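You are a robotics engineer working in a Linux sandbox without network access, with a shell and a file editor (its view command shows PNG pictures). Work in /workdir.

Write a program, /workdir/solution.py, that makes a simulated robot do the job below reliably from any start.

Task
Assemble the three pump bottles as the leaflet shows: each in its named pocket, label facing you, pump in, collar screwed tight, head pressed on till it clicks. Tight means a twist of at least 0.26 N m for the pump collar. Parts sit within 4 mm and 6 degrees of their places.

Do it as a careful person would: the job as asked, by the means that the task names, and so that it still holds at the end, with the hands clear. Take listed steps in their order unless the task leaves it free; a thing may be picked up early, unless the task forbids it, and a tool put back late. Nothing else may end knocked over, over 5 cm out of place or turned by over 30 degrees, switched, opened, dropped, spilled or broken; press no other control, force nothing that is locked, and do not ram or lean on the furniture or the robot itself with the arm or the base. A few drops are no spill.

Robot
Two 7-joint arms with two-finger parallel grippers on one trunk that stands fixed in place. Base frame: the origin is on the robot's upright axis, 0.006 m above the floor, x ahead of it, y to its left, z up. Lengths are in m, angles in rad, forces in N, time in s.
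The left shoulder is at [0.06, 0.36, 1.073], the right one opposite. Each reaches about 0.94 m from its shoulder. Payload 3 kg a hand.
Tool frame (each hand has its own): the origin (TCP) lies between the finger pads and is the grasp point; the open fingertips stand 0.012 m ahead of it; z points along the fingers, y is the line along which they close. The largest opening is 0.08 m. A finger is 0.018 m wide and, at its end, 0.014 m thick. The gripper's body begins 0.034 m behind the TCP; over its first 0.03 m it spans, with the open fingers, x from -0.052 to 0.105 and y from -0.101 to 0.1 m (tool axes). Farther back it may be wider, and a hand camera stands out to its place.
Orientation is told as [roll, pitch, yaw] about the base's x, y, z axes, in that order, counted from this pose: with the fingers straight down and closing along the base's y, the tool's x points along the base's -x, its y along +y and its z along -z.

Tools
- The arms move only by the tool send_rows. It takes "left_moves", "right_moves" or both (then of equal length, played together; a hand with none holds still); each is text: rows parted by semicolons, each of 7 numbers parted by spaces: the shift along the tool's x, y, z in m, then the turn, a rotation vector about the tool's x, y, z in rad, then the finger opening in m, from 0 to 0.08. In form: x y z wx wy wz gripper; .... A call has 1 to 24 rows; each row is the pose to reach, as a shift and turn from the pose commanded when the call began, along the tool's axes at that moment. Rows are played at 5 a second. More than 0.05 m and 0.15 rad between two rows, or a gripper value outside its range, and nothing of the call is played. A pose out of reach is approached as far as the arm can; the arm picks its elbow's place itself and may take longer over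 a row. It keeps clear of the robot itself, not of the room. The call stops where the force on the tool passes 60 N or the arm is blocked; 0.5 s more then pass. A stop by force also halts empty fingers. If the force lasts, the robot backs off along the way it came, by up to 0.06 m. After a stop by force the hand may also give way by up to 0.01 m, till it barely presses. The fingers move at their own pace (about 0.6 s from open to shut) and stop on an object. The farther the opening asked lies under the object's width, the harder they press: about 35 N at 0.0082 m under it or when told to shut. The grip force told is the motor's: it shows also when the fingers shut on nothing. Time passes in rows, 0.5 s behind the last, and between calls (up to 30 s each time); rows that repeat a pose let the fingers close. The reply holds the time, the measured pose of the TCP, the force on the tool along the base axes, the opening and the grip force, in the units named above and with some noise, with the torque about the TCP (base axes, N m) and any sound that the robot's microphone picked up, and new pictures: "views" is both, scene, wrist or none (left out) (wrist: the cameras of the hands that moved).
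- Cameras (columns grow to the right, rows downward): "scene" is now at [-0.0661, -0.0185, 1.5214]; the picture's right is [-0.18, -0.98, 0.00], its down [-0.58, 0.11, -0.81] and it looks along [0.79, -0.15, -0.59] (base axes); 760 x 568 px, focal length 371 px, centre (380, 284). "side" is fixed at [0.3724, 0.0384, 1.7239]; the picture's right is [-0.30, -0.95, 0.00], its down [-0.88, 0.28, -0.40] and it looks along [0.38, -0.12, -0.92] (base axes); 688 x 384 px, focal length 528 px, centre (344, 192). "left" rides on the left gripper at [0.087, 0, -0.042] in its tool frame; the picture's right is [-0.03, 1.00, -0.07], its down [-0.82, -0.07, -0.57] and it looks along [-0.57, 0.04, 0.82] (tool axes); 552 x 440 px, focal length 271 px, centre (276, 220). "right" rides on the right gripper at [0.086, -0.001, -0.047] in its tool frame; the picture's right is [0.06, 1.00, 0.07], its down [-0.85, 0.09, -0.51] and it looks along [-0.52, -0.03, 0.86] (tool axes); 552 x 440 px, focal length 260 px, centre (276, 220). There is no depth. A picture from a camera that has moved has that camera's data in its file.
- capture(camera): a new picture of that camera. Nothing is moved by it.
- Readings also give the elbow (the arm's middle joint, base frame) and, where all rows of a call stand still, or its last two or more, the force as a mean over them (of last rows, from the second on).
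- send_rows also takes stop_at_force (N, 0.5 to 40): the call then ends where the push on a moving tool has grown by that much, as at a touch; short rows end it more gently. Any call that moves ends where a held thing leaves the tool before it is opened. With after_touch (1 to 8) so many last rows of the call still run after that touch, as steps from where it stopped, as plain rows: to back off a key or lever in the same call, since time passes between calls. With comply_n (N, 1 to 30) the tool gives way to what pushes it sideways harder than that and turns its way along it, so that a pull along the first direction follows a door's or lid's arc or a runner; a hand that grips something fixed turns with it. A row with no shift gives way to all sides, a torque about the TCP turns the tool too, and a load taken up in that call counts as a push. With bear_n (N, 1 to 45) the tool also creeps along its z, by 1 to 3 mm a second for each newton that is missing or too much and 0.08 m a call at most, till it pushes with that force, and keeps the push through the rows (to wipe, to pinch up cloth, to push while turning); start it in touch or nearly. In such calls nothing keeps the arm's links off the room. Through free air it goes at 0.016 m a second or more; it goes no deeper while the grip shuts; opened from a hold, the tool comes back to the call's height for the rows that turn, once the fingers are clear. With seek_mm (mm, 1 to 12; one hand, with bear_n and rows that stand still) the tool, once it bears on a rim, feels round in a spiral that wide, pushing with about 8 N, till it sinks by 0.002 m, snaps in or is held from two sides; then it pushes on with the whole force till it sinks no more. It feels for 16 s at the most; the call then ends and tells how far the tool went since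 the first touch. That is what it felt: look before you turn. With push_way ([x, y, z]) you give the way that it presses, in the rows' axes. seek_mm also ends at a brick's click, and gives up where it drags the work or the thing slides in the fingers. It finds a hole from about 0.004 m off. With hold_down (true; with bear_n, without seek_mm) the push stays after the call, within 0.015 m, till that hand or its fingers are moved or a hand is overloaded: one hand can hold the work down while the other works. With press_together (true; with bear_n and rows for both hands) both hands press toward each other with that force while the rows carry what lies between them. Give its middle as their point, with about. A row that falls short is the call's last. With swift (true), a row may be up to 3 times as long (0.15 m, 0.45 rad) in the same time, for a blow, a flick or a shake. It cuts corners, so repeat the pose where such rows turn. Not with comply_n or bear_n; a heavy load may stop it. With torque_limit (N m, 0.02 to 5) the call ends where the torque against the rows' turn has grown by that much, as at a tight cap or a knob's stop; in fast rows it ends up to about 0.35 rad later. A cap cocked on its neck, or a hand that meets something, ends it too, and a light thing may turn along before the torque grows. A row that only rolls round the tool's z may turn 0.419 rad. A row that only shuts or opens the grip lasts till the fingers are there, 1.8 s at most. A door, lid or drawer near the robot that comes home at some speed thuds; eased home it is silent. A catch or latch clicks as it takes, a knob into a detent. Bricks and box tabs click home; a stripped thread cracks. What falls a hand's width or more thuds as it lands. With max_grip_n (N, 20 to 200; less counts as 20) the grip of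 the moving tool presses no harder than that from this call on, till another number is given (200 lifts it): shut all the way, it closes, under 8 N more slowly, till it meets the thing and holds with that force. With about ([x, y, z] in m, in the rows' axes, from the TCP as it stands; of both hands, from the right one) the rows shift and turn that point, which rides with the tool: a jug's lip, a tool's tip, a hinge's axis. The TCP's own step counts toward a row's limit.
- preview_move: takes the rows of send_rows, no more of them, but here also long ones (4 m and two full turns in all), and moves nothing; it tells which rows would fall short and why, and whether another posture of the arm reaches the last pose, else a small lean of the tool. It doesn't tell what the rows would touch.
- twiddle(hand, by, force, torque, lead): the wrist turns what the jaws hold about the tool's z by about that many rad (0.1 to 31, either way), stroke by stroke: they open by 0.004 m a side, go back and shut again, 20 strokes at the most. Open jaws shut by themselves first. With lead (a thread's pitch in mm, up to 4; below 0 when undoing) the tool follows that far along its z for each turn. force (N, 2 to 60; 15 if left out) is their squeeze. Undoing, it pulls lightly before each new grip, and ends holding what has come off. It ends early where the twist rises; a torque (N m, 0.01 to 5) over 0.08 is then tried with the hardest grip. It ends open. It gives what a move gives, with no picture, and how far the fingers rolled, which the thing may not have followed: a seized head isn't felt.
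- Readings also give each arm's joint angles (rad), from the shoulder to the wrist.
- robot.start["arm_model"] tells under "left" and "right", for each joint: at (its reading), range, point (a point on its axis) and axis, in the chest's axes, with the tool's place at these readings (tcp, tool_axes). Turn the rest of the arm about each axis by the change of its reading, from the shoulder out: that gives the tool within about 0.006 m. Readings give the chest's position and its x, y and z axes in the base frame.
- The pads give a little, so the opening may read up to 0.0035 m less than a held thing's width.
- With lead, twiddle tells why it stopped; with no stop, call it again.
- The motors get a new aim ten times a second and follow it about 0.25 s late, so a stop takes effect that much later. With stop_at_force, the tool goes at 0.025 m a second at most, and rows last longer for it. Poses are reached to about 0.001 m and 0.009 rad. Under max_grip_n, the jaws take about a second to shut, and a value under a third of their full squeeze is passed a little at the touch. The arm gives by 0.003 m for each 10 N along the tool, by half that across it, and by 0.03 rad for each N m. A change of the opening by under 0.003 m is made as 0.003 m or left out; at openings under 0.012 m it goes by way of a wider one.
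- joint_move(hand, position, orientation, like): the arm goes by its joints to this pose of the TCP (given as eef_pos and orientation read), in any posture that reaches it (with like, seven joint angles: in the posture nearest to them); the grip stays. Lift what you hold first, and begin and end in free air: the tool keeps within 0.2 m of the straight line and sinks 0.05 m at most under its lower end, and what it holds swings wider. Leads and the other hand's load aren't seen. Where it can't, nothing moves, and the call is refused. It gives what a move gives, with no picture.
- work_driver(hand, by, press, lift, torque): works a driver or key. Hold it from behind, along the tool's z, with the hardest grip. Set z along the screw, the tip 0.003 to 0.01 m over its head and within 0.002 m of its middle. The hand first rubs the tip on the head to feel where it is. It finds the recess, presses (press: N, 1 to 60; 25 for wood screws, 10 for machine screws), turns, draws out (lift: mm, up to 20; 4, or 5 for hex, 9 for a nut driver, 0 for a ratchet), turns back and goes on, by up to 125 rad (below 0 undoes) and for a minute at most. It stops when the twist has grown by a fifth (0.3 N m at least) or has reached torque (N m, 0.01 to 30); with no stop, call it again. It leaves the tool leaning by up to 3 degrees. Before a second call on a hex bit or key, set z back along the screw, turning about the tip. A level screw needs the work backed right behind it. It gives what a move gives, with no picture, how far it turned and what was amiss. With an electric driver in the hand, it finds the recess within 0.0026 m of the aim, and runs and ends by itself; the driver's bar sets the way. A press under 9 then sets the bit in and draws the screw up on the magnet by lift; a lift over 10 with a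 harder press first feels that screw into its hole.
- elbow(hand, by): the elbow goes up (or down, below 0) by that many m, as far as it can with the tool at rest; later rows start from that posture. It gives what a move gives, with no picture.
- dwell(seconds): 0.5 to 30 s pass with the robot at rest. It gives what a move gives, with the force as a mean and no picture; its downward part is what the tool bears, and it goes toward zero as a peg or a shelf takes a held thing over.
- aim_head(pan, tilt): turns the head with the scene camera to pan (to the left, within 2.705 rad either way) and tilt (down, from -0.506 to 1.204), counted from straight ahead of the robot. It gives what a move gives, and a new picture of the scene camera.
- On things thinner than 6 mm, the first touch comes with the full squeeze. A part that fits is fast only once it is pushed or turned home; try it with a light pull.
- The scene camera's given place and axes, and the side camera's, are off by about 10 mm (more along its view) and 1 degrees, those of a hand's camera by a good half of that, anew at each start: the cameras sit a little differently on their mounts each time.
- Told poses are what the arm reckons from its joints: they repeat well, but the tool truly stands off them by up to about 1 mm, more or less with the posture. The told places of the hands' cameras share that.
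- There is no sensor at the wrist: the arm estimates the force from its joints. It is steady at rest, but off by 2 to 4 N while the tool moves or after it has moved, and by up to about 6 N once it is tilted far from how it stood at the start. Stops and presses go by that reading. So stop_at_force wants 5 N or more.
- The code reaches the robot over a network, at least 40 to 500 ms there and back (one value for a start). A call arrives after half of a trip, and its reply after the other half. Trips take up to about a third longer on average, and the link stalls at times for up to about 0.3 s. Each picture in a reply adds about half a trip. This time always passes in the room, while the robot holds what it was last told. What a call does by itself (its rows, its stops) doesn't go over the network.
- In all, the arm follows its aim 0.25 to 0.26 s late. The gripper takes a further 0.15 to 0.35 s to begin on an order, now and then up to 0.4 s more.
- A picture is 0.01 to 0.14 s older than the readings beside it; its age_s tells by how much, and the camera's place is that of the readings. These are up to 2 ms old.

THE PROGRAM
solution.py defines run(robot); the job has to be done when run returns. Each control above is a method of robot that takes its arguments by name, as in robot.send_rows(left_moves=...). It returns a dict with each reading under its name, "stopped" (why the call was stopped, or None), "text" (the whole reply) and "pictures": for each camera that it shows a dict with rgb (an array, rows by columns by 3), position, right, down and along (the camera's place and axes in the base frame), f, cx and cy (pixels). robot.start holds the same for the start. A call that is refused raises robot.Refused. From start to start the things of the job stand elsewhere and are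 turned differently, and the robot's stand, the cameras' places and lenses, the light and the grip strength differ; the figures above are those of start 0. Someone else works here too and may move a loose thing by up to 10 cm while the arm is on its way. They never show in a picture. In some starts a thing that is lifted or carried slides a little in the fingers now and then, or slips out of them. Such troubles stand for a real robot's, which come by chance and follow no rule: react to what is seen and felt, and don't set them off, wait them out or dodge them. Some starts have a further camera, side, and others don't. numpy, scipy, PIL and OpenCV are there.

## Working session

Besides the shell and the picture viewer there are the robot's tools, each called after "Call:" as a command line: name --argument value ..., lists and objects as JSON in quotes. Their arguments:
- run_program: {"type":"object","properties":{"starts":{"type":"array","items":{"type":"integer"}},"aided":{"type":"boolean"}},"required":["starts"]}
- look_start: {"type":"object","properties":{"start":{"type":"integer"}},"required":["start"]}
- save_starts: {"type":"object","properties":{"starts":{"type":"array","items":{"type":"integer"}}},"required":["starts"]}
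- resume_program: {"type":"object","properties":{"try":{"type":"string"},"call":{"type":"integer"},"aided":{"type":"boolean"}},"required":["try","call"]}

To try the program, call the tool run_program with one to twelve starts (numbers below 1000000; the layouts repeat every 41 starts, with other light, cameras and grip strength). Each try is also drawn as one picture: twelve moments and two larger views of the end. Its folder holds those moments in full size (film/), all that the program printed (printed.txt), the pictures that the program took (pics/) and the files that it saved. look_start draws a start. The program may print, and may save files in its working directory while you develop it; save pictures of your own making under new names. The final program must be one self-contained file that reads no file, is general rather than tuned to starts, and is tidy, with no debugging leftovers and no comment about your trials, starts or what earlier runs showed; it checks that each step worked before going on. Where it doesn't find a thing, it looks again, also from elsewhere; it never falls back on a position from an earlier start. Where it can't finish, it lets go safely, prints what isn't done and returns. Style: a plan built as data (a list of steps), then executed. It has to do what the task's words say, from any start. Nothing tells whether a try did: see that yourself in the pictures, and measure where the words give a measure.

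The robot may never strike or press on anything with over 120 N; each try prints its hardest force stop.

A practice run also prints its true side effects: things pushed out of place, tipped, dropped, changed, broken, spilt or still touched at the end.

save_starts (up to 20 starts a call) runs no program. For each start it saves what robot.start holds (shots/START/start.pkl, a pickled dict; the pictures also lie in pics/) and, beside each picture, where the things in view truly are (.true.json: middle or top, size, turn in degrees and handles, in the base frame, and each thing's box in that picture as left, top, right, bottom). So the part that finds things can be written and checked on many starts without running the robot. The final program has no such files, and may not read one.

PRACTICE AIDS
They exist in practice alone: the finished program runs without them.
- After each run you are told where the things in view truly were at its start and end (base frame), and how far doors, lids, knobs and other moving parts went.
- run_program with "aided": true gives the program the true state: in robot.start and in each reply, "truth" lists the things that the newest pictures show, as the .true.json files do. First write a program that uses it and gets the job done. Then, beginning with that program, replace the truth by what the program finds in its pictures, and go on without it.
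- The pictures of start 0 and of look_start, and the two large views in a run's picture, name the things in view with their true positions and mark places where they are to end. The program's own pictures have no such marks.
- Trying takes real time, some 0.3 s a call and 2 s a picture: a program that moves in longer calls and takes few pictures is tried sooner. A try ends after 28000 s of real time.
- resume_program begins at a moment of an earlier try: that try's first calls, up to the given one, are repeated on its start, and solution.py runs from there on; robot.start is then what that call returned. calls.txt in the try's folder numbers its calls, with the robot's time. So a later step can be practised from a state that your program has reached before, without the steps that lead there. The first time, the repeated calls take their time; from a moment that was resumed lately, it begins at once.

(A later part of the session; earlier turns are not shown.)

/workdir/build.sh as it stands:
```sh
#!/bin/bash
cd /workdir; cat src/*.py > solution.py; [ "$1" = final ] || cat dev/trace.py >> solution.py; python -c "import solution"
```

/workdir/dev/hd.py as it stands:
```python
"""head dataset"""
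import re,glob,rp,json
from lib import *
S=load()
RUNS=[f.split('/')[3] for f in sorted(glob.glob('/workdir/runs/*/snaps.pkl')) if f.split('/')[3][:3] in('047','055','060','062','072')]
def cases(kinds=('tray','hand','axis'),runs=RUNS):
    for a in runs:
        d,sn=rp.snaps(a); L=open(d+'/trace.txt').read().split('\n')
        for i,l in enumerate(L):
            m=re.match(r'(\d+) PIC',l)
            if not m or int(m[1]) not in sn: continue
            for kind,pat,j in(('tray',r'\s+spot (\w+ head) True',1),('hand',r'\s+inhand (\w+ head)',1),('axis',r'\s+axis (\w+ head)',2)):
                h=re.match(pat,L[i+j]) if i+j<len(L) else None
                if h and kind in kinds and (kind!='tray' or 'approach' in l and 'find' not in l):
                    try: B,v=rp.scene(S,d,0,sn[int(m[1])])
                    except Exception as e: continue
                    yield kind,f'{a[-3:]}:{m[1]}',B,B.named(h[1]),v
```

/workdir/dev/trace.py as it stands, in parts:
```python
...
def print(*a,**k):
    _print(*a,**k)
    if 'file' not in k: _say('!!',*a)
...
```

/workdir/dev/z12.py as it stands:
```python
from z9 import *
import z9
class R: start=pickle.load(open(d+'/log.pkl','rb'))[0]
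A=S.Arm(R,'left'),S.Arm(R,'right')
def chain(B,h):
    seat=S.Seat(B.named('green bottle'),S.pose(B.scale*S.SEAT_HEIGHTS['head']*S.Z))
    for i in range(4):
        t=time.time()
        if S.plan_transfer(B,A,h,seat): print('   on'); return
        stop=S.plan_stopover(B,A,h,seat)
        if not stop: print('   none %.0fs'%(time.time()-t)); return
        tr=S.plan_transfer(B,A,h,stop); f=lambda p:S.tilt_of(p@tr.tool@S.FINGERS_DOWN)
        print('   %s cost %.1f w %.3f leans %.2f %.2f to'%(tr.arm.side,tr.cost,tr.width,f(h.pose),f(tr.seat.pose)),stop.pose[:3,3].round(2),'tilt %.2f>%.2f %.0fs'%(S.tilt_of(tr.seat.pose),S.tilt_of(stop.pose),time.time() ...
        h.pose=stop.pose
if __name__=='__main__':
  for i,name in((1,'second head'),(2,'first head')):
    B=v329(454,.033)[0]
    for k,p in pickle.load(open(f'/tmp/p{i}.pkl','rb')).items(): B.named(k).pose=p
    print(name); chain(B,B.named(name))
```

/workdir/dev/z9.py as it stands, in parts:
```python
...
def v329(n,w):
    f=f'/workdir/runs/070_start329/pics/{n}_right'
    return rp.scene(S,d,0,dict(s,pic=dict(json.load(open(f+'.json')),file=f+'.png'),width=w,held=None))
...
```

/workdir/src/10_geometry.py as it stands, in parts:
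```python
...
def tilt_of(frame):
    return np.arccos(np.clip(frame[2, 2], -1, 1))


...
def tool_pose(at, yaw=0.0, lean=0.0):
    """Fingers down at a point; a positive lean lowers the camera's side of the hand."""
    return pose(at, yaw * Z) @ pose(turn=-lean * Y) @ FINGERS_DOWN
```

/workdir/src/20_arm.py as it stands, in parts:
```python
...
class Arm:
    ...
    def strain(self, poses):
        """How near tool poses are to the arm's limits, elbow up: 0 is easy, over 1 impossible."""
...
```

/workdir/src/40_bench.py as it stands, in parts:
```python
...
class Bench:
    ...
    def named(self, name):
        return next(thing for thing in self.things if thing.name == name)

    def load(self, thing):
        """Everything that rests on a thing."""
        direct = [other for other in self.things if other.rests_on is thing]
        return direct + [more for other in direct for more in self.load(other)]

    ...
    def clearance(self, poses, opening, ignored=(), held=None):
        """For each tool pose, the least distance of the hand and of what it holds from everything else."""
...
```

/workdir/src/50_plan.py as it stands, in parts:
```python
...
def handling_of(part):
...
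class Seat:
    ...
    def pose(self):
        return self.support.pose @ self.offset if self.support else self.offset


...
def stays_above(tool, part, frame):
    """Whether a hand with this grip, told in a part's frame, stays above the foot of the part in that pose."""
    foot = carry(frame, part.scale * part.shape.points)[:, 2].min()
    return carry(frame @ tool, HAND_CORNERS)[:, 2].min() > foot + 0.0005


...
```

```bash
cd /workdir && cat src/40_bench.py; ls -la /tmp/p1.pkl /tmp/p2.pkl
```

```text
# ---------------------------------------------------------------- what is known of the table

SEEN, CLEARLY_SEEN = 0.42, 0.65
STANDING = np.diag((0.02, 0.02, 0, 0, 0, 0.3))
LYING = np.diag((0.02, 0.02, 0.005, 0.2, 0.2, 0.3))
FLOATING = np.diag((0.03, 0.03, 0.02, 0, 0, 0.3))
ON_AXIS = np.diag((0.0001, 0.0001, 0.01, 0, 0, 0.1))
COCKED = np.diag((0.0005, 0.0005, 0.001, 0.1, 0.1, 0.1))
HELD_FIRM = np.diag((0, 0.0005, 0.003, 0, 0, 0))
HELD_PUSHED = np.diag((0.003, 0.0005, 0.003, 0, 0, 0))
HELD_TURNED = np.diag((0.0002, 0.0005, 0.003, 0.01, 0.1, 0.1))
MOUNT_SLACK = (0.005, 0.007)
CELL = 0.005
GROUND = np.stack(np.meshgrid(np.arange(0.4, 1.1, CELL), np.arange(-0.6, 0.8, CELL), 0, indexing="ij"), -1)[:, :, 0]


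def ground_cells(points):
    cells = np.round((points[..., :2] - GROUND[0, 0, :2]) / CELL).astype(int)
    return tuple(np.clip(cells[..., axis], 0, GROUND.shape[axis] - 1) for axis in range(2))


def front_grid(xs, zs, depth):
    """Points on a thing's front, in its own frame, row by row."""
    return np.array([[(x, -depth, z) for x in xs] for z in zs])


class Bench:
    """Where the things are, and where there is room."""

    def __init__(self):
        self.things, self.table, self.scale = [], 0.0, 1.0
        self.holder = self.tray = None
        self.order = COLOURS
        self.room = np.zeros(GROUND.shape[:2])
        self.backdrop = self.bottle_spots = np.zeros((0, 3))

    def named(self, name):
        return next(thing for thing in self.things if thing.name == name)

    def load(self, thing):
        """Everything that rests on a thing."""
        direct = [other for other in self.things if other.rests_on is thing]
        return direct + [more for other in direct for more in self.load(other)]

    def move(self, thing, to):
        change = to @ inverse(thing.pose)
        for each in (thing, *self.load(thing)):
            each.pose = change @ each.pose

    def pocket(self, place):
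        """A bottle's pose in the holder's frame."""
        return pose(self.scale * (place * POCKET_PITCH * X + POCKET_FLOOR * Z))

    def add(self, names, shape, views, at, reach, rests_on=None):
        """Find so many standing things of a shape around a point."""
        sample = Thing(names[0], shape, scale=self.scale, rests_on=rests_on)
        stances = [upright(*at, yaw) for yaw in shape.yaws()]
        sightings, found = search(sample, views, self.things, stances, reach, FLOATING, tries=3 * len(names) + 1), []
        for seen in sorted(sightings, key=lambda seen: -agreement(seen, views, self.things, by_paint=0.6)):
            if seen.agreement > 0.7 * SEEN and all(apart(seen.pose, other.pose) > 0.02 for other in found):
                found.append(seen)
        if len(found) < len(names):
            raise Trouble(f"the {names[len(found)]} is not to be seen")
        found = [replace(seen, name=name, pose=upright(*seen.at[:2], at[2], yaw_of(seen.pose)))
                 for seen, name in zip(found, names)]
        self.things += found
        return found

    def find_holder(self, views):
        stances = [upright(0.77, 0.1, height, yaw) for height in (0.70, 0.74, 0.78) for yaw in HOLDER.yaws()]
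        sightings = [seen for view in views[1:-1]
                     for seen in search(Thing("holder", HOLDER), [view], [], stances, 0.24, FLOATING, tries=2)]
        self.holder = max(sightings, key=lambda seen: seen.agreement, default=None)
        if self.holder is None or self.holder.agreement < SEEN:
            raise Trouble("the holder is not to be seen")
        self.things = [self.holder]
        self.calibrate(views, 0.06)

    def find_parts(self, left_views, right_views):
        (x, y, _), floor = self.holder.at, self.table + TRAY_FLOOR * self.scale
        for colour in COLOURS:
            self.add([f"{colour} bottle"], BOTTLES[colour], left_views, (x - 0.05, y + 0.3, floor), 0.3)
        ordinals = ("first", "second", "third")
        pumps = self.add([f"{which} pump" for which in ordinals], PUMP, right_views,
                         (x, y - 0.3, self.table + RACK_TOP * self.scale), 0.24)
        right, middle, left = sorted((pump.at for pump in pumps), key=lambda at: at[1])
        if norm(left + right - 2 * middle) > 0.02:
            raise Trouble("the pumps are not to be seen in their rack")
        rack = upright(*middle[:2], self.table, np.arctan2(*(right - left)[1::-1]))
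        self.tray = Thing("pump tray", PUMP_TRAY, rack @ pose(-RACK_LINE * self.scale * Y), self.scale)
        self.things.append(self.tray)
        for pump in pumps:
            pump.rests_on = self.tray
        for name, shape in (("collar", COLLAR), ("head", HEAD)):
            self.add([f"{which} {name}" for which in ordinals], shape, right_views,
                     self.tray.to_base((0, -0.03, TRAY_FLOOR)), 0.14, self.tray)

    def calibrate(self, views, reach):
        """Fit the things, their scale, the table's height and the cameras' mounts to all views at once."""
        guides = {}
        for thing, view in itertools.product(self.things, views):
            if thing is not self.tray and len(view.edges(thing, self.things)) > 0.6 * len(thing.outline(view.eye)):
                for seen in search(thing, [view], self.things, [thing.pose], reach, FLOATING, tries=2)[:1]:
                    if seen.agreement > SEEN:
                        guides[thing, view] = seen
        if len({view for _, view in guides}) < len(views) / 2:
            raise Trouble("the pictures do not agree")
        fit(self.things, views, self.things, STANDING, (0.05, 0.1), MOUNT_SLACK, (30, 20, 10, 6, 4, 3), guides)
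        fit(self.things, views, self.things, STANDING, (0.01, 0.02), MOUNT_SLACK)
        self.table, self.scale = self.holder.at[2], self.holder.scale

    def set_height(self, table, views):
        """Take the table's height from a touch, and fit the cameras' mounts to that."""
        for share in (0.5, 1):
            rise = share * (table - self.table)
            self.table += rise
            for thing in self.things:
                thing.pose = shifted(thing.pose, rise * Z)
            fit(self.things, views, self.things, STANDING, (0, 0.02), MOUNT_SLACK)
        self.scale = self.holder.scale

    def map_table(self, views):
        """Note how much bare table there is around each spot, and what stands behind the work."""
        points = (GROUND + self.table * Z).reshape(-1, 3)
        looks, green, wood = np.zeros((3, len(points)))
        table_red, table_blue, _ = tints(TABLE_GREEN)
        for view in views:
            seen, colours = view.sees(points, self.things), view.colours(points)
            red, blue, _ = tints(colours)
            looks += seen
            green += seen & (abs(red - table_red + 0.02) < 0.09) & (abs(blue - table_blue + 0.03) < 0.15)
            wood += seen & (red - blue > 0.3) & (red > 0.05)
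        under = [(abs(thing.to_own(points)[:, :2]) < thing.shape.points[:, :2].max(axis=0) + rim).all(axis=1)
                 for thing, rim in ((self.holder, 0.008), (self.tray, 0.004), (self.holder, 0.05))]
        bare = (green > 0.45 * looks) | under[0] | (under[2] & (looks == 0))
        bare = ndimage.median_filter(bare.reshape(self.room.shape), 5)
        self.room = CELL * ndimage.distance_transform_edt(np.pad(bare & ~under[1].reshape(bare.shape), 1))[1:-1, 1:-1]
        low = bare | ((green + wood > 0.4 * looks) | under[1]).reshape(bare.shape)
        behind = ndimage.binary_opening(~low & (GROUND[..., 0] > self.holder.at[0]), iterations=5)
        behind = np.logical_or.accumulate(ndimage.binary_propagation(behind & (GROUND[..., 0] > 1.0), mask=behind))
        face = GROUND[behind & ~ndimage.binary_erosion(behind, border_value=1)][::2]
        self.backdrop = np.vstack([face + (self.table + height) * Z for height in np.arange(0.03, 0.28, 0.03)])

    def face_tints(self, thing, turn, grid, views):
        """For each view that shows a side of a thing: how squarely it does, and the tints on a grid there."""
        side = replace(thing, pose=thing.pose @ pose(turn=turn * Z))
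        points = side.to_base(grid)
        for view in views:
            facing = unit(points.mean(axis=(0, 1)) - view.eye) @ side.pose[:3, 1]
            if facing > 0.25 and view.sees(points.reshape(-1, 3), self.things).all():
                yield facing, np.array(tints(view.colours(points)))

    def read_label(self, bottle, views):
        """Evidence for the label on each of a bottle's sides: above 0 it is there, at 0 the side is unseen."""
        grid = front_grid(np.linspace(-0.015, 0.015, 7), (0.030, 0.041, 0.083, 0.093), 0.026)
        evidence = np.zeros(4)
        for side in range(4):
            for facing, (_, _, light) in self.face_tints(bottle, side * np.pi / 2, grid, views):
                lighter = min(np.median(light[1] - light[0]), np.median(light[2] - light[3]))
                evidence[side] += facing * np.clip(lighter / 0.08 - 1, -1, 2)
        return evidence

    def read_plates(self, views):
        """Evidence for the name plates on the holder's front and back, with the order of their colours."""
        grid = front_grid(POCKET_PITCH * (np.arange(36) / 12 - 1.5 + 1 / 24), (0.015, 0.024, 0.031), 0.046)
        hues = {"brown": (0.8, -0.3), "green": (-0.8, -0.5), "blue": (-0.4, 0.9)}
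        orders = list(itertools.permutations(COLOURS))
        evidence = np.zeros((2, len(orders)))
        for side in range(2):
            for facing, tint in self.face_tints(self.holder, side * np.pi, grid, views):
                plates = np.median((tint[:2, :2].mean(axis=1) - tint[:2, 2]).reshape(2, 3, 12)[..., 2:-2], axis=-1).T
                match = np.array([np.sum((plates - plates.mean(axis=0)) * [hues[colour] for colour in order])
                                  for order in orders])
                evidence[side] += facing * np.maximum(match / 0.1 - 1, -1)
        return evidence.max(axis=1), orders[evidence.max(axis=0).argmax()]

    def spot(self, thing, views, reach=0.012, stances=None, least=SEEN):
        """Look for a thing, with what rests on it, around where it is believed to be; tells whether it is there."""
        load = self.load(thing)
        for bottle in (other for other in load if other.rests_on is self.holder):
            self.move(bottle, thing.pose @ self.pocket(round(thing.to_own(bottle.at)[0] / POCKET_PITCH)))
        others = [other for other in self.things if other is not thing and other not in load and not other.lost]
        rivals = [other for other in others if other.kind == thing.kind]
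        slack = STANDING * (1, 1, 1, 1, 1, thing.shape.period > 0 and thing.rests_on is not self.holder)
        whole, pivot = thing.joined(load), pose(views[0].tool[:3, 3] if load and views else thing.at)
        if stances:
            sightings = [seen for poses in stances for seen in search(
                whole, views, others, poses, reach, LYING if tilt_of(poses[0]) else slack, tries=6)]
        else:
            sightings = search(whole, views, others, [thing.pose], reach, slack, tries=1) + [
                fitted(whole, pivot @ pose(turn=turn * Z) @ inverse(pivot) @ thing.pose, views, others, slack)
                for turn in ((0, 0.05, -0.05, 0.12, -0.12, 0.2, -0.2, 0.28, -0.28) if slack[5, 5] else (0,))]
            if thing.kind == "bottle" and slack[5, 5]:
                # A bottle's outline changes little with a small turn, so a turn has to show clearly.
                unturned = fitted(whole, thing.pose, views, others, slack * (1, 1, 1, 1, 1, 0))
                sightings = [unturned] + [seen for seen in sightings if seen.agreement > unturned.agreement + 0.035]
        if thing.shape is HEAD:
            sightings = [self.weigh_stance(seen, views, others) for seen in best_first(sightings)[:4]]
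        for seen in best_first(sightings):
            thing.agreement = seen.agreement
            if seen.agreement < least:
                break
            if all(apart(seen.pose, rival.pose) > 0.019 * self.scale for rival in rivals):
                turn = 0 if seen.lying else yaw_of(inverse(thing.pose) @ seen.pose)
                self.move(thing, seen.pose @ pose(turn=(wrap(turn, whole.shape.period or 1e-6) - turn) * Z))
                thing.lost = False
                return True
        return False

    def weigh_stance(self, head, views, others):
        """A head's sighting in the stance that fits best; a mere tip onto the spout has to show clearly."""
        on_tray = np.all(abs(self.tray.to_own(head.at)[:2]) < PUMP_TRAY.points[:, :2].max(axis=0))
        floor = self.tray.to_base(TRAY_FLOOR * Z)[2] if on_tray else head.to_base(HEAD.points)[:, 2].min()
        heading, sightings = np.arctan2(-head.pose[0, 1], head.pose[1, 1]), []
        for stance in head.stances():
            stance = shifted(stance, carry(stance, head.scale * HEAD_GRIP * Z) * (-1, -1, 0))
            poses = [upright(*head.to_base(HEAD_GRIP * Z)[:2], floor, heading + turn) @ stance
                     for turn in (0, 0.2, -0.2)]
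            sightings += [fitted(head, poses[0], views, others, STANDING),
                          *search(head, views, others, poses, 0.012, STANDING, tries=1)]
        return max(sightings, key=lambda seen: seen.agreement + (0.04 if seen.lying else -0.11 * tilt_of(seen.pose)))

    def spot_anywhere(self, thing, views, middle, reach):
        """Look for a thing that stands, or else has fallen over, on the table, on a tray or on the holder."""
        levels = ((0, TRAY_FLOOR), (POCKET_FLOOR, HOLDER_TOP))[:1 + (apart(middle, self.holder.pose) < 0.18)]
        standing = [[middle @ upright(0, 0, floor * self.scale, yaw)
                     for floor in floors for yaw in thing.joined(self.load(thing)).shape.yaws()]
                    for floors in ([(0,)] if thing is self.holder else levels)]
        fallen = [[middle @ upright(0, 0, floor, yaw) @ thing.fallen(share * fall) for yaw in np.arange(35) * 0.18]
                  for floor, share in ((0.003, 1), (HOLDER_TOP, 1), (0.003, 0.75)) for fall in thing.shape.falls[:1]]
        return (self.spot(thing, views, reach, standing, CLEARLY_SEEN if fallen else SEEN)
                or bool(fallen) and self.spot(thing, views, reach, standing + fallen))

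    def refresh_tray(self, view):
        """Take the places of the rack and of the parts near the hand anew from a close picture."""
        things = [thing for thing in self.load(self.tray) if apart(thing.pose, view.tool) < 0.1]
        rack = self.tray.to_base([(x, RACK_LINE - 0.021, RACK_TOP + 0.001) for x in np.linspace(-0.1, 0.1, 9)])
        for thing in things + [self.tray] * bool(view.sees(rack, self.things).mean() > 0.4):
            seen = fitted(thing, thing.pose, [view], self.things, STANDING)
            if seen.agreement > 0.6:
                thing.pose = seen.pose

    def spot_on_axis(self, part, frame, views):
        """The best sighting of a part at a pose or a little above it; a head may also be turned or cocked."""
        slack = ON_AXIS * (1, 1, 1, 1, 1, part.shape.period > 0)
        turns = (0, 0.2, -0.2, 0.4, -0.4, 0.6, -0.6) if part.shape is HEAD else (0,)
        sightings = [fitted(part, frame @ upright(0, 0, rise, turn), views, self.things, slack)
                     for rise in (-0.003, 0, 0.003, 0.006, 0.009) for turn in turns]
        if part.shape is HEAD and best_first(sightings)[0].agreement < SEEN:
            sightings += [fitted(part, frame @ pose(0.007 * Z, 0.25 * level(way)), views, self.things, COCKED)
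                          for way in ALL_ROUND[::4]]
        return best_first(sightings)[0]

    def spot_in_hand(self, arm, view):
        """See whether the held part has slid between the fingers, or has turned.

        A collar is seen edge on, which tells too little of its distance from the camera.
        """
        part, tool = arm.held, arm.pose
        axes = linalg.block_diag(np.column_stack([tool[:3, :2], Z]), tool[:3, :3])
        axes[:3] += np.cross(axes[3:].T, part.at - tool[:3, 3]).T
        axes[:, 5] *= part.shape.period > 0
        slid = [shifted(part.pose, -drop * Z) for drop in (0, 0.003, 0.006, 0.009)]
        pushed = [shifted(guess, 0.004 * side * tool[:3, 0])
                  for guess in slid[:3] for side in SIDES if part.shape is not COLLAR]
        turns = [angle * axis for angle in (0.12, -0.12, 0.26, -0.26) for axis in (Y, Z)[:1 + (part.shape.period > 0)]]
        turned = [tool @ pose(turn=turn) @ inverse(tool) @ guess for guess in slid[::2] for turn in turns]
        cases = ((slid, HELD_FIRM, 0), (pushed, HELD_PUSHED, 0.11), (turned, HELD_TURNED, 0.11))
        doubts = {fitted(part, guess, [view], self.things, axes @ slack): doubt
                  for guesses, slack, doubt in cases for guess in guesses}
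        seen = max(doubts, key=lambda seen: seen.agreement - doubts[seen])
        part.agreement = seen.agreement
        if seen.agreement > SEEN:
            part.pose, arm.held_pose = seen.pose, inverse(tool) @ seen.pose

    def free_radius(self, spots, part):
        """For each spot, the horizontal distance to the nearest foot of anything but this part."""
        points = np.vstack([thing.to_base(thing.shape.points) for thing in self.things if thing is not part])
        return norm((spots[:, None] - points[points[:, 2] < self.table + 0.04])[..., :2]).min(axis=1)

    def within_span(self, tool):
        """Whether a hand stays over the span of the work, beside which a wall may stand."""
        return all((side * carry(tool, HAND_CORNERS)[:, 1]).max()
                   < max(0.57, *(side * thing.at[1] + 0.14 for thing in self.things)) for side in SIDES)

    def clearance_of(self, arm, poses):
        held = arm.held and replace(arm.held, pose=arm.held_pose)
        return self.clearance(poses, max(arm.opening, arm.width), (arm.held,), held).min()

    def clearance(self, poses, opening, ignored=(), held=None):
        """For each tool pose, the least distance of the hand and of what it holds from everything else."""
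        points = np.vstack([self.backdrop] + [thing.to_base(thing.shape.points)
                                              for thing in self.things if thing not in ignored])
        bodies = [(pose(), 1.0, (*HAND_BODY, *fingers_at(round(opening, 3))))]
        if held is not None:
            bodies.append((held.pose, held.scale, held.shape.prisms))
        poses = np.asarray(poses)
        points = points[cdist(poses[:, :3, 3], points).min(axis=0) < 0.29]
        lowest = (poses[:, 2, :3] @ HAND_CORNERS.T).min(axis=1) + poses[:, 2, 3]
        gaps = np.minimum(0.05, 0.008 + lowest - self.table - TRAY_FLOOR)
        for offset, scale, prisms in bodies:
            centres = scale * np.array([prism.centre for prism in prisms])
            radii = scale * np.array([prism.radius for prism in prisms])
            for index, frame in enumerate(poses @ offset):
                for prism, close in zip(prisms, cdist(carry(frame, centres), points) < radii[:, None] + 0.025):
                    if close.any():
                        own = (points[close] - frame[:3, 3]) @ frame[:3, :3] / scale
                        gaps[index] = min(gaps[index], scale * prism.distance(own).min())
        return gaps
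-rw-r--r-- 1 agent agent 469 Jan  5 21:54 /tmp/p1.pkl
-rw-r--r-- 1 agent agent 469 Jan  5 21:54 /tmp/p2.pkl
```

```bash
cd /workdir && cat src/20_arm.py
```

```text
# ---------------------------------------------------------------- one arm

WIDE_OPEN, STEP_DOWN = 0.08, 0.02
ROWS_PER_CALL, ROWS_TO_NOTICE_SLIP = 24, 4
STILL = (np.zeros(3), np.zeros(3))


class Arm:
    """Moves one hand to poses in the base frame and knows what it can reach."""

    def __init__(self, robot, side):
        self.robot, self.side, self.reply = robot, side, robot.start
        self.sign = 1 if side == "left" else -1
        self.home, self.gate = (tool_pose((ahead, 0.42 * self.sign, 1.1)) for ahead in (0.42, 0.56))
        self.opening = min(self.width, WIDE_OPEN)
        self.aim = self.pose
        self.held = self.held_pose = self.transfer = None
        self.wary = self.steadying = False

        model = robot.start["arm_model"][side]
        joints, tcp = np.array(model["point"]), np.array(model["tcp"])
        tool_z = np.array(model["tool_axes"])[2]
        self.shoulder = joints[0] + robot.start["chest position"]
        self.upper_arm = norm(joints[3] - joints[0])
        self.forearm = norm(joints[5] - joints[3])
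        self.hand_length = (tcp - joints[5]) @ tool_z
        self.wrist_offset = norm(np.cross(tcp - joints[5], tool_z))
        self.roll_middle = self.sign * np.mean(model["range"][6])
        self.roll_span = np.ptp(model["range"][6]) / 2

        self.told_mount = inverse(self.pose) @ camera_pose(robot.start["pictures"][side])
        self.mount_error = np.zeros(6)
        self.balance = None

    def reading(self, name):
        return np.array(self.reply[f"{self.side}_{name}"], float)

    @property
    def pose(self):
        turn = Rotation.from_euler("xyz", self.reading("orientation")).as_rotvec()
        return pose(self.reading("eef_pos"), turn) @ FINGERS_DOWN

    @property
    def width(self):
        return float(self.reading("width"))

    @property
    def twist(self):
        """The torque against a clockwise turn about the upright."""
        return self.reading("moment")[2]

    @property
    def clicked(self):
        return "snap" in str(self.reply.get("heard"))

    @property
    def mount(self):
        """The camera's pose in the tool frame."""
        return self.told_mount @ pose(self.mount_error[:3], self.mount_error[3:])

    def strain(self, poses):
        """How near tool poses are to the arm's limits, elbow up: 0 is easy, over 1 impossible."""
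        tool_x, tool_y, tool_z, tcp = (poses[..., :3, column] for column in range(4))
        neck = tcp - self.hand_length * tool_z
        toward = self.shoulder - neck
        wrist = neck + self.wrist_offset * unit(toward - dot(toward, tool_z)[..., None] * tool_z)
        span = norm(wrist - self.shoulder)
        along = unit(wrist - self.shoulder)
        ahead = (span ** 2 + self.upper_arm ** 2 - self.forearm ** 2) / (2 * span)
        rise = np.sqrt(np.maximum(self.upper_arm ** 2 - ahead ** 2, 0))
        elbow = self.shoulder + ahead[..., None] * along + rise[..., None] * unit(Z - along[..., 2:] * along)
        roll = np.arctan2(dot(elbow - neck, tool_y), dot(elbow - neck, tool_x))
        forearm = neck - elbow
        strains = [1 - (self.upper_arm + self.forearm - 0.004 - span) / 0.035,
                   1 - (span - 0.27) / 0.05,
                   1 - (self.roll_span - 0.25 - abs(wrap(roll - self.roll_middle))) / 0.6,
                   1 - (angle_between(forearm, tool_z) - 0.3) / 0.3,
                   1 - (2.0 - angle_between(np.cross(forearm, tool_z), np.cross(Z, forearm))) / 0.4,
                   1 - (1.3 - angle_between(tool_z, -Z)) / 0.4]
        return np.maximum(np.max(strains, axis=0), 0)

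    def attitude(self, frame):
        """Split a tool pose into its tilt and its yaw, the yaw unwound into the wrist's range."""
        tilt = swing(-Z, frame[:3, 2])
        yaw = yaw_of(pose(turn=-tilt) @ frame @ inverse(FINGERS_DOWN))
        middle = self.easy_yaw(frame[:3, 3])
        return tilt, middle + wrap(yaw - middle)

    def easy_yaw(self, at):
        """The yaw that leaves the wrist in the middle of its range."""
        return self.bearing(at) + self.roll_middle

    def bearing(self, at):
        return np.arctan2(at[1] - self.shoulder[1], at[0] - self.shoulder[0])

    def line(self, start, goal, step=0.04, turn=0.14):
        """Poses along a straight line, turning the way that the wrist allows."""
        (tilt0, yaw0), (tilt1, yaw1) = self.attitude(start), self.attitude(goal)
        shift = goal[:3, 3] - start[:3, 3]
        angle = np.hypot(abs(yaw1 - yaw0) + norm(np.cross(tilt0, tilt1)) / 2, norm(tilt1 - tilt0))
        count = max(1, int(np.ceil(max(norm(shift) / step, -shift[2] / STEP_DOWN, angle / turn))))
        return [pose(start[:3, 3] + part * shift, tilt0 + part * (tilt1 - tilt0))
                @ tool_pose((0, 0, 0), yaw0 + part * (yaw1 - yaw0))
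                for part in np.arange(1, count + 1) / count]

    def lines(self, corners, step=0.04, turn=0.14):
        """Poses along straight lines, with a short rest at each corner."""
        return [each for start, goal in zip(corners, corners[1:])
                for each in (*self.line(start, goal, step, turn), goal)][:-1]

    def send(self, rows, **options):
        """Play rows of (shift, turn) in the tool's axes; returns why they stopped, or None."""
        text = "; ".join(" ".join(f"{value:.5f}" for value in (*shift, *turn, self.opening))
                         for shift, turn in rows)
        try:
            self.reply = self.robot.send_rows(**{f"{self.side}_moves": text}, **options)
        except self.robot.Refused as refusal:
            raise Trouble(f"a move was refused ({refusal})") from refusal
        path = np.array([self.aim @ pose(*row) for row in (STILL, *rows)])
        self.follow_aim(pose(*rows[-1]), not self.reply["stopped"] and "bear_n" not in options)
        if self.held is not None:
            held = self.held
            held.pose = self.pose @ self.held_pose
            if self.width < 0.002 or self.reading("finger_force") < 3:
                reached = norm(path[:, :3, 3] - self.pose[:3, 3]).argmin()
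                held.pose = path[max(reached - ROWS_TO_NOTICE_SLIP, 0)] @ self.held_pose
                self.held, held.lost = None, True
                raise Trouble(f"the {held.name} slipped out of the fingers")
        return self.reply["stopped"]

    def follow_aim(self, played, as_asked):
        """Keep an estimate of the commanded pose, from which the next rows count."""
        error = inverse(self.pose) @ self.aim @ played
        trust = 0.6 * (as_asked and self.is_at(self.aim @ played))
        self.aim = self.pose @ pose(trust * ramp(norm(played[:3, 3]), 0.3, 0) * error[:3, 3], trust * turn_of(error))

    def play(self, poses, **options):
        while poses:
            back = inverse(self.aim)
            rows = [((back @ each)[:3, 3], turn_of(back @ each)) for each in poses[:ROWS_PER_CALL]]
            rows = rows[:1] + list(itertools.takewhile(lambda row: norm(row[1]) < 2.9, rows[1:]))
            poses = poses[len(rows):]
            stopped = self.send(rows, **options)
            if stopped:
                return stopped
        return None

    def is_at(self, goal, within=0.008):
        error = inverse(goal) @ self.pose
        return norm(error[:3, 3]) < within and norm(turn_of(error)) < 10 * within

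    def move(self, *goals, step=0.04):
        """Go through free air by straight lines; once the hand has been stopped, slowly and by touch."""
        stopped = self.play(self.lines((self.pose, *goals), step), **({"stop_at_force": 15} if self.wary else {}))
        self.wary |= bool(stopped)
        if stopped or not self.is_at(goals[-1]):
            raise Trouble(f"the {self.side} hand did not get to its place ({stopped or 'it fell short'})")

    def settle(self, goal):
        """Go to a pose nearby and take out what is left of the error."""
        for within in (0.0006, 0.0008, 0.001):
            if not self.is_at(goal, within):
                self.move(goal, step=0.01)

    def feel(self, goal, force=8, step=0.005):
        """Go toward a pose till the hand touches something; tells whether it did.

        The force estimate jumps as the arm sets off, so a light touch right at the start is tried again.
        """
        start = self.pose
        stopped = self.play(self.line(start, goal, step), stop_at_force=force)
        if stopped and force < 10 and self.is_at(start, 0.001):
            stopped = self.play(self.line(start, goal, step), stop_at_force=force)
        return bool(stopped)

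    def reach(self, goal, name):
        """Bring the open fingers around a thing, by touch."""
        if all(self.feel(goal) and not self.is_at(goal, 0.002) for _ in range(2)):
            raise Trouble(f"the fingers met something on their way to the {name}")

    def hop(self, goal, height):
        """Rise to a height, and go across till the hand is over a pose."""
        self.move(*(shifted(each, (height - each[2, 3]) * Z) for each in (self.pose, goal)))

    def seek(self):
        """Bear down lightly and feel round for a hole."""
        self.send([STILL] * 4, bear_n=6, seek_mm=4, push_way=(-self.pose[2, :3]).tolist())

    def shove(self, step):
        """Press down hard, slanting against the arm's outward give; tells whether a click was heard."""
        here = self.pose
        self.feel(shifted(here, -0.047 * (Z + 0.1 * level(self.bearing(here[:3, 3])))), 40, step)
        return self.clicked

    def roll_to(self, goal):
        """Turn the empty hand briskly about its own axis, and go on to a pose close by."""
        angle = self.attitude(self.aim)[1] - self.attitude(goal)[1]
        turns = np.linspace(0, angle, int(abs(angle) / 0.4) + 2)[1:]
        if self.play([self.aim @ pose(turn=turn * Z) for turn in turns] + [goal]) or not self.is_at(goal):
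            raise Trouble(f"the {self.side} hand cannot turn back")

    def grip(self, width, name):
        self.opening = 0.0
        self.send([STILL])
        if not -0.006 < self.width - width < 0.003:
            raise Trouble(f"the fingers did not close on the {name}")

    def release(self):
        self.held, self.steadying, self.opening = None, False, self.opening or min(self.width + 0.026, WIDE_OPEN)
        self.send([STILL])

    def fold(self):
        """Go home from the gate by the joints, so that the elbow does not swing out to the side."""
        in_one_plane = self.reading("joint angles") * (0, 1, 0, 1, 0, 1, 0)
        try:
            self.reply = self.robot.joint_move(hand=self.side, position=self.home[:3, 3].tolist(),
                                               orientation=[0.0, 0.0, 0.0], like=in_one_plane.tolist())
        except self.robot.Refused:
            self.move(self.home, step=0.01)
        self.aim = self.pose

    def keep_elbow_up(self):
        sag = self.shoulder[2] + 0.08 - self.reading("elbow")[2]
        if sag > 0 and self.strain(self.pose) < 0.2:
            self.reply = self.robot.elbow(hand=self.side, by=float(sag + 0.1))

    def picture(self):
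        return View(self, self.robot.capture(camera=self.side)["pictures"][self.side])


def camera_pose(picture):
    axes = np.stack([picture["right"], picture["down"], picture["along"]], axis=1)
    return pose(picture["position"], Rotation.from_matrix(axes).as_rotvec())
```

```bash
cd /workdir && ./build.sh && cd dev && cat > z13.py <<'EOF'
from z12 import *
for i,name in((1,'second head'),(2,'first head')):
    B=v329(454,.033)[0]
    for k,p in pickle.load(open(f'/tmp/p{i}.pkl','rb')).items(): B.named(k).pose=p
    h=B.named(name); print(name,h.pose.round(3),'table',B.table)
    H=S.handling_of(h); arm=A[1]
    for hold in H.holds:
        o=[]
        for lean in (0,.2,-.2,.4,-.4):
            tool=S.tool_pose(hold.at,hold.yaw,hold.lean+lean); g=h.pose@tool
            o.append('%.2f %s s%.1f c%.0f'%(S.tilt_of(g@S.FINGERS_DOWN),'AB'[not S.stays_above(tool,h,h.pose)],arm.strain(g),1e3*B.clearance([g],hold.width+.01,(h,))[0]))
        print('%.3f %.2f %.2f'%(hold.width,hold.yaw,hold.lean),' | '.join(o))
EOF
python z13.py
```

```text
second head [[ 0.842  0.539  0.     0.65 ]
 [-0.539  0.842 -0.    -0.308]
 [ 0.     0.     1.     0.738]
 [ 0.     0.     0.     1.   ]] table 0.7331
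0.024 -1.57 0.00 0.00 A s1.7 c-2 | 0.20 A s1.8 c-3 | 0.20 A s1.2 c-3 | 0.40 A s1.7 c-3 | 0.40 A s0.6 c-3
0.024 -1.32 0.00 0.00 A s1.3 c-4 | 0.20 A s1.6 c-3 | 0.20 A s0.8 c-3 | 0.40 A s1.8 c-3 | 0.40 A s0.3 c-3
0.024 -1.82 0.00 0.00 A s1.7 c-5 | 0.20 A s1.5 c-5 | 0.20 A s1.7 c-5 | 0.40 A s1.4 c-5 | 0.40 A s1.0 c-6
0.024 -1.07 0.00 0.00 A s0.8 c-4 | 0.20 A s1.2 c-4 | 0.20 A s0.4 c-4 | 0.40 A s1.5 c-4 | 0.40 A s0.0 c-4
0.024 -2.07 0.00 0.00 A s1.3 c-7 | 0.20 A s1.1 c-7 | 0.20 A s1.5 c-7 | 0.40 A s1.1 c-7 | 0.40 A s1.6 c-7
0.024 1.57 0.00 0.00 A s0.0 c-2 | 0.20 A s0.0 c-3 | 0.20 A s0.0 c-3 | 0.40 A s0.0 c-3 | 0.40 A s0.0 c-3
0.024 1.82 0.00 0.00 A s0.0 c-4 | 0.20 A s0.0 c-3 | 0.20 A s0.0 c-3 | 0.40 A s0.0 c-3 | 0.40 A s0.0 c-3
0.024 1.32 0.00 0.00 A s0.0 c-5 | 0.20 A s0.0 c-5 | 0.20 A s0.0 c-5 | 0.40 A s0.4 c-6 | 0.40 A s0.0 c-5
0.024 2.07 0.00 0.00 A s0.0 c-4 | 0.20 A s0.0 c-4 | 0.20 A s0.0 c-4 | 0.40 A s0.0 c-4 | 0.40 A s0.0 c-4
0.024 1.07 0.00 0.00 A s0.0 c-7 | 0.20 A s0.1 c-7 | 0.20 A s0.0 c-7 | 0.40 A s0.8 c-7 | 0.40 A s0.0 c-7
0.024 -1.57 0.00 0.00 A s1.7 c-2 | 0.20 A s1.8 c-2 | 0.20 A s1.2 c-3 | 0.40 A s1.7 c-2 | 0.40 A s0.6 c-3
0.024 -1.32 0.00 0.00 A s1.3 c0 | 0.20 A s1.6 c0 | 0.20 A s0.8 c0 | 0.40 A s1.8 c-0 | 0.40 A s0.3 c-1
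0.024 -1.82 0.00 0.00 A s1.7 c-5 | 0.20 A s1.5 c-5 | 0.20 A s1.7 c-5 | 0.40 A s1.4 c-4 | 0.40 A s1.0 c-6
0.024 -1.07 0.00 0.00 A s0.8 c0 | 0.20 A s1.2 c0 | 0.20 A s0.4 c0 | 0.40 A s1.5 c-0 | 0.40 A s0.0 c-1
0.024 -2.07 0.00 0.00 A s1.3 c-7 | 0.20 A s1.1 c-7 | 0.20 A s1.5 c-7 | 0.40 A s1.1 c-7 | 0.40 A s1.6 c-7
0.024 1.57 0.00 0.00 A s0.0 c-2 | 0.20 A s0.0 c-3 | 0.20 A s0.0 c-2 | 0.40 A s0.0 c-3 | 0.40 A s0.0 c-2
0.024 1.82 0.00 0.00 A s0.0 c0 | 0.20 A s0.0 c0 | 0.20 A s0.0 c0 | 0.40 A s0.0 c-1 | 0.40 A s0.0 c-0
0.024 1.32 0.00 0.00 A s0.0 c-5 | 0.20 A s0.0 c-5 | 0.20 A s0.0 c-5 | 0.40 A s0.3 c-6 | 0.40 A s0.0 c-4
0.024 2.07 0.00 0.00 A s0.0 c0 | 0.20 A s0.0 c0 | 0.20 A s0.0 c0 | 0.40 A s0.0 c-1 | 0.40 A s0.0 c-0
0.024 1.07 0.00 0.00 A s0.0 c-7 | 0.20 A s0.0 c-7 | 0.20 A s0.0 c-7 | 0.40 A s0.7 c-7 | 0.40 A s0.0 c-7
0.026 -0.95 0.00 0.00 A s0.6 c-4 | 0.20 A s1.1 c-5 | 0.20 A s0.2 c-5 | 0.40 A s1.4 c-5 | 0.40 A s0.0 c-5
0.026 -2.19 0.00 0.00 A s1.1 c-5 | 0.20 A s1.0 c-6 | 0.20 A s1.3 c-6 | 0.40 A s0.9 c-6 | 0.40 A s1.8 c-6
0.026 -0.77 0.00 0.00 A s0.3 c-4 | 0.20 A s0.8 c-5 | 0.20 A s0.0 c-4 | 0.40 A s1.2 c-4 | 0.40 A s0.0 c-4
0.026 -2.37 0.00 0.00 A s0.8 c-5 | 0.20 A s0.7 c-5 | 0.20 A s0.8 c-5 | 0.40 A s0.7 c-5 | 0.40 A s1.1 c-5
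0.026 2.19 0.00 0.00 A s0.0 c-4 | 0.20 A s0.0 c-5 | 0.20 A s0.0 c-5 | 0.40 A s0.0 c-5 | 0.40 A s0.0 c-5
0.026 0.95 0.00 0.00 A s0.0 c-5 | 0.20 A s0.1 c-6 | 0.20 A s0.0 c-6 | 0.40 A s0.9 c-6 | 0.40 A s0.0 c-6
0.026 2.37 0.00 0.00 A s0.0 c-4 | 0.20 A s0.0 c-4 | 0.20 A s0.0 c-5 | 0.40 A s0.0 c-4 | 0.40 A s0.0 c-4
0.026 0.77 0.00 0.00 A s0.0 c-5 | 0.20 A s0.2 c-5 | 0.20 A s0.0 c-5 | 0.40 A s1.1 c-5 | 0.40 A s0.0 c-5
0.008 -1.57 0.00 0.00 A s1.6 c-4 | 0.20 A s1.9 c-5 | 0.20 A s1.1 c-5 | 0.40 A s1.7 c-5 | 0.40 A s0.5 c-5
0.008 1.57 0.00 0.00 A s0.0 c-4 | 0.20 A s0.0 c-5 | 0.20 A s0.0 c-5 | 0.40 A s0.0 c-5 | 0.40 A s0.0 c-5
0.047 -0.36 0.00 0.00 A s0.0 c-4 | 0.20 A s0.1 c-4 | 0.20 A s0.0 c-4 | 0.40 A s0.7 c-4 | 0.40 A s0.0 c-4
0.047 -0.18 0.00 0.00 A s0.0 c-4 | 0.20 A s0.0 c-5 | 0.20 A s0.0 c-5 | 0.40 A s0.4 c-5 | 0.40 A s0.0 c-5
0.047 0.00 0.00 0.00 A s0.0 c-4 | 0.20 A s0.0 c-5 | 0.20 A s0.0 c-5 | 0.40 A s0.4 c-5 | 0.40 A s0.0 c-5
0.047 0.18 0.00 0.00 A s0.0 c-6 | 0.20 A s0.1 c-6 | 0.20 A s0.0 c-6 | 0.40 A s0.7 c-6 | 0.40 A s0.0 c-6
0.047 0.36 0.00 0.00 A s0.0 c-6 | 0.20 A s0.2 c-6 | 0.20 A s0.0 c-6 | 0.40 A s1.0 c-6 | 0.40 A s0.0 c-6
0.047 2.78 0.00 0.00 A s0.0 c-4 | 0.20 A s0.0 c-4 | 0.20 A s0.0 c-4 | 0.40 A s0.0 c-4 | 0.40 A s0.0 c-4
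0.047 2.96 0.00 0.00 A s0.0 c-4 | 0.20 A s0.0 c-5 | 0.20 A s0.0 c-5 | 0.40 A s0.0 c-5 | 0.40 A s0.1 c-5
0.047 3.14 0.00 0.00 A s0.0 c-4 | 0.20 A s0.0 c-5 | 0.20 A s0.0 c-5 | 0.40 A s0.0 c-5 | 0.40 A s0.4 c-5
0.047 3.32 0.00 0.00 A s0.0 c-6 | 0.20 A s0.0 c-6 | 0.20 A s0.1 c-6 | 0.40 A s0.0 c-6 | 0.40 A s0.7 c-6
0.047 3.50 0.00 0.00 A s0.1 c-6 | 0.20 A s0.2 c-6 | 0.20 A s0.2 c-6 | 0.40 A s0.2 c-6 | 0.40 A s1.0 c-6
first head [[ 0.168  0.753 -0.636  0.67 ]
 [-0.139 -0.621 -0.772 -0.273]
 [-0.976  0.218  0.     0.75 ]
 [ 0.     0.     0.     1.   ]] table 0.7331
0.047 -0.22 0.72 0.85 A s0.0 c-4 | 0.65 A s0.1 c-5 | 1.05 B s0.4 c-7 | 0.45 A s0.6 c-5 | 1.25 B s0.9 c-11
0.047 3.36 0.72 2.21 B s3.3 c-206 | 2.37 B s3.7 c-232 | 2.04 B s2.8 c-172 | 2.52 B s4.1 c-249 | 1.86 B s2.4 c-131
0.047 2.92 -1.15 0.42 A s0.2 c-5 | 0.62 B s0.1 c-8 | 0.22 A s0.0 c-6 | 0.82 B s0.0 c-32 | 0.02 A s0.0 c-6
0.047 0.22 -1.15 2.54 B s4.1 c-250 | 2.40 B s3.7 c-235 | 2.65 B s4.4 c-256 | 2.24 B s3.3 c-210 | 2.70 B s4.5 c-252
0.017 -0.22 1.60 0.03 A s1.8 c3 | 0.23 A s1.6 c-5 | 0.17 A s1.7 c11 | 0.43 A s1.5 c-10 | 0.37 A s1.1 c9
0.017 3.36 1.60 2.70 B s4.5 c-248 | 2.65 B s4.5 c-251 | 2.67 B s4.4 c-251 | 2.54 B s5.1 c-245 | 2.57 B s4.2 c-248
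0.017 2.92 -1.60 0.03 A s0.0 c3 | 0.17 A s0.0 c11 | 0.23 A s0.0 c-5 | 0.37 A s0.1 c9 | 0.43 A s0.0 c-10
0.017 0.22 -1.60 2.70 B s4.5 c-248 | 2.67 B s4.4 c-251 | 2.65 B s4.5 c-251 | 2.57 B s4.2 c-248 | 2.54 B s5.1 c-245
0.017 -0.22 2.20 0.63 B s1.4 c-17 | 0.83 B s1.5 c-33 | 0.43 A s1.5 c-10 | 1.03 B s1.7 c-55 | 0.23 A s1.6 c-7
0.017 3.36 2.20 2.39 B s5.6 c-229 | 2.23 B s5.7 c-204 | 2.54 B s5.2 c-245 | 2.06 B s5.4 c-170 | 2.65 B s4.5 c-251
0.017 2.92 -2.65 1.08 B s1.3 c-33 | 0.88 A s0.3 c-26 | 1.28 B s2.2 c-37 | 0.68 A s0.0 c-17 | 1.48 B s3.0 c-35
0.017 0.22 -2.65 2.01 B s5.3 c-161 | 2.19 B s5.7 c-196 | 1.83 B s4.7 c-120 | 2.35 B s5.7 c-223 | 1.65 B s3.8 c-103
0.017 -0.22 3.14 1.57 B s3.3 c-95 | 1.77 B s3.9 c-102 | 1.37 B s2.6 c-84 | 1.97 B s4.2 c-131 | 1.17 B s1.8 c-68
0.017 3.36 3.14 1.57 B s3.4 c-52 | 1.39 B s2.4 c-43 | 1.75 B s4.3 c-99 | 1.21 B s1.3 c-35 | 1.93 B s5.0 c-143
```

```bash
cd /workdir/dev && python z9.py && python - <<'EOF'
import pickle,numpy as np
for i in (1,2):
    for k,p in pickle.load(open(f'/tmp/p{i}.pkl','rb')).items(): print(i,k,p[:3,3].round(3),p[2,:3].round(2))
EOF
```

```text
far True second head 0.71 [ 0.6449 -0.3148  0.7483] up [-0.  0. -1.] 9s
468 True second head 0.68 [ 0.6443 -0.3145  0.7483] up [-0.  0. -1.] 11s
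468 True first head 0.68 [ 0.6417 -0.2892  0.7483] up [0. 0. 1.] 12s
475 True second head 0.73 [ 0.6452 -0.314   0.7483] up [-0.  0. -1.] 13s
475 True first head 0.46 [ 0.6169 -0.2995  0.7471] up [-1.   0.2  0. ] 14s
far True first head 0.62 [ 0.6546 -0.273   0.7471] up [-1.   0.2  0. ] 48s
482 True first head 0.76 [ 0.6545 -0.2734  0.7471] up [-1.   0.2  0. ] 49s
484 True first head 0.71 [ 0.6541 -0.2732  0.7471] up [-1.   0.2  0. ] 51s
1 second head [ 0.652 -0.305  0.759] [-0.  0. -1.]
1 first head [ 0.644 -0.277  0.738] [0. 0. 1.]
2 second head [ 0.652 -0.304  0.759] [-0.  0. -1.]
2 first head [ 0.67  -0.273  0.75 ] [-0.98  0.22  0.  ]
```

View /workdir/view/a.png

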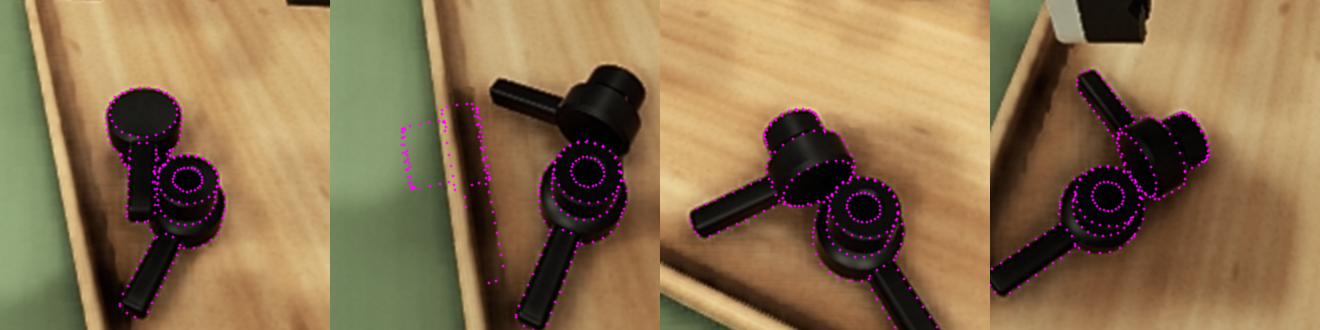

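```bash
cd /workdir/dev && python z13.py 2>&1 | head -22; time python z12.py
```

```text
second head [[-0.791  0.612  0.     0.652]
 [ 0.612  0.791 -0.    -0.305]
 [-0.     0.    -1.     0.759]
 [ 0.     0.     0.     1.   ]] table 0.7331
0.047 -0.22 0.72 2.42 B s4.4 c-229 | 2.22 B s4.7 c-197 | 2.62 B s4.3 c-251 | 2.02 B s4.7 c-157 | 2.82 B s4.8 c-263
0.047 3.36 0.72 2.42 B s3.8 c-229 | 2.22 B s3.3 c-197 | 2.62 B s4.3 c-251 | 2.02 B s2.8 c-157 | 2.82 B s4.8 c-263
0.047 2.92 -1.15 1.99 B s4.6 c-150 | 2.19 B s4.7 c-191 | 1.79 B s4.3 c-117 | 2.39 B s4.5 c-224 | 1.59 B s3.6 c-110
0.047 0.22 -1.15 1.99 B s2.7 c-150 | 2.19 B s3.2 c-191 | 1.79 B s2.2 c-117 | 2.39 B s3.7 c-224 | 1.59 B s1.7 c-110
0.017 -0.22 1.60 1.54 B s3.4 c-28 | 1.34 B s2.6 c-32 | 1.74 B s4.0 c-72 | 1.14 B s1.7 c-37 | 1.94 B s4.4 c-121
0.017 3.36 1.60 1.54 B s1.6 c-23 | 1.34 B s1.1 c-13 | 1.74 B s2.1 c-72 | 1.14 B s0.6 c-9 | 1.94 B s2.6 c-121
0.017 2.92 -1.60 1.54 B s3.4 c-91 | 1.74 B s4.0 c-98 | 1.34 B s2.6 c-79 | 1.94 B s4.4 c-121 | 1.14 B s1.7 c-62
0.017 0.22 -1.60 1.54 B s1.6 c-91 | 1.74 B s2.1 c-98 | 1.34 B s1.4 c-79 | 1.94 B s2.6 c-121 | 1.14 B s1.6 c-62
0.017 -0.22 2.20 0.94 A s0.6 c-33 | 0.74 A s0.0 c-17 | 1.14 B s1.6 c-37 | 0.54 A s0.0 c-3 | 1.34 B s2.6 c-32
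0.017 3.36 2.20 0.94 A s0.1 c-4 | 0.74 A s0.0 c-4 | 1.14 B s0.6 c-9 | 0.54 A s0.0 c-4 | 1.34 B s1.1 c-10
0.017 2.92 -2.65 0.49 A s0.0 c-11 | 0.69 B s0.0 c-14 | 0.29 A s0.0 c-8 | 0.89 B s0.3 c-32 | 0.09 A s0.0 c1
0.017 0.22 -2.65 0.49 A s0.9 c-4 | 0.69 B s1.5 c-8 | 0.29 A s0.3 c-4 | 0.89 B s1.9 c-32 | 0.09 A s0.0 c-4
0.017 -0.22 3.14 0.00 A s0.0 c2 | 0.20 A s0.0 c3 | 0.20 A s0.0 c1 | 0.40 A s0.5 c4 | 0.40 A s0.0 c-1
0.017 3.36 3.14 0.00 A s0.0 c-4 | 0.20 A s0.0 c-4 | 0.20 A s0.0 c-4 | 0.40 A s0.0 c-4 | 0.40 A s0.0 c-4
first head [[ 0.168  0.751 -0.638  0.67 ]
 [-0.139 -0.623 -0.77  -0.273]
 [-0.976  0.218  0.     0.75 ]
 [ 0.     0.     0.     1.   ]] table 0.7331
second head
   none 118s
first head
   none 27s
real	2m25.598s
user	2m25.141s
sys	0m0.069s
```

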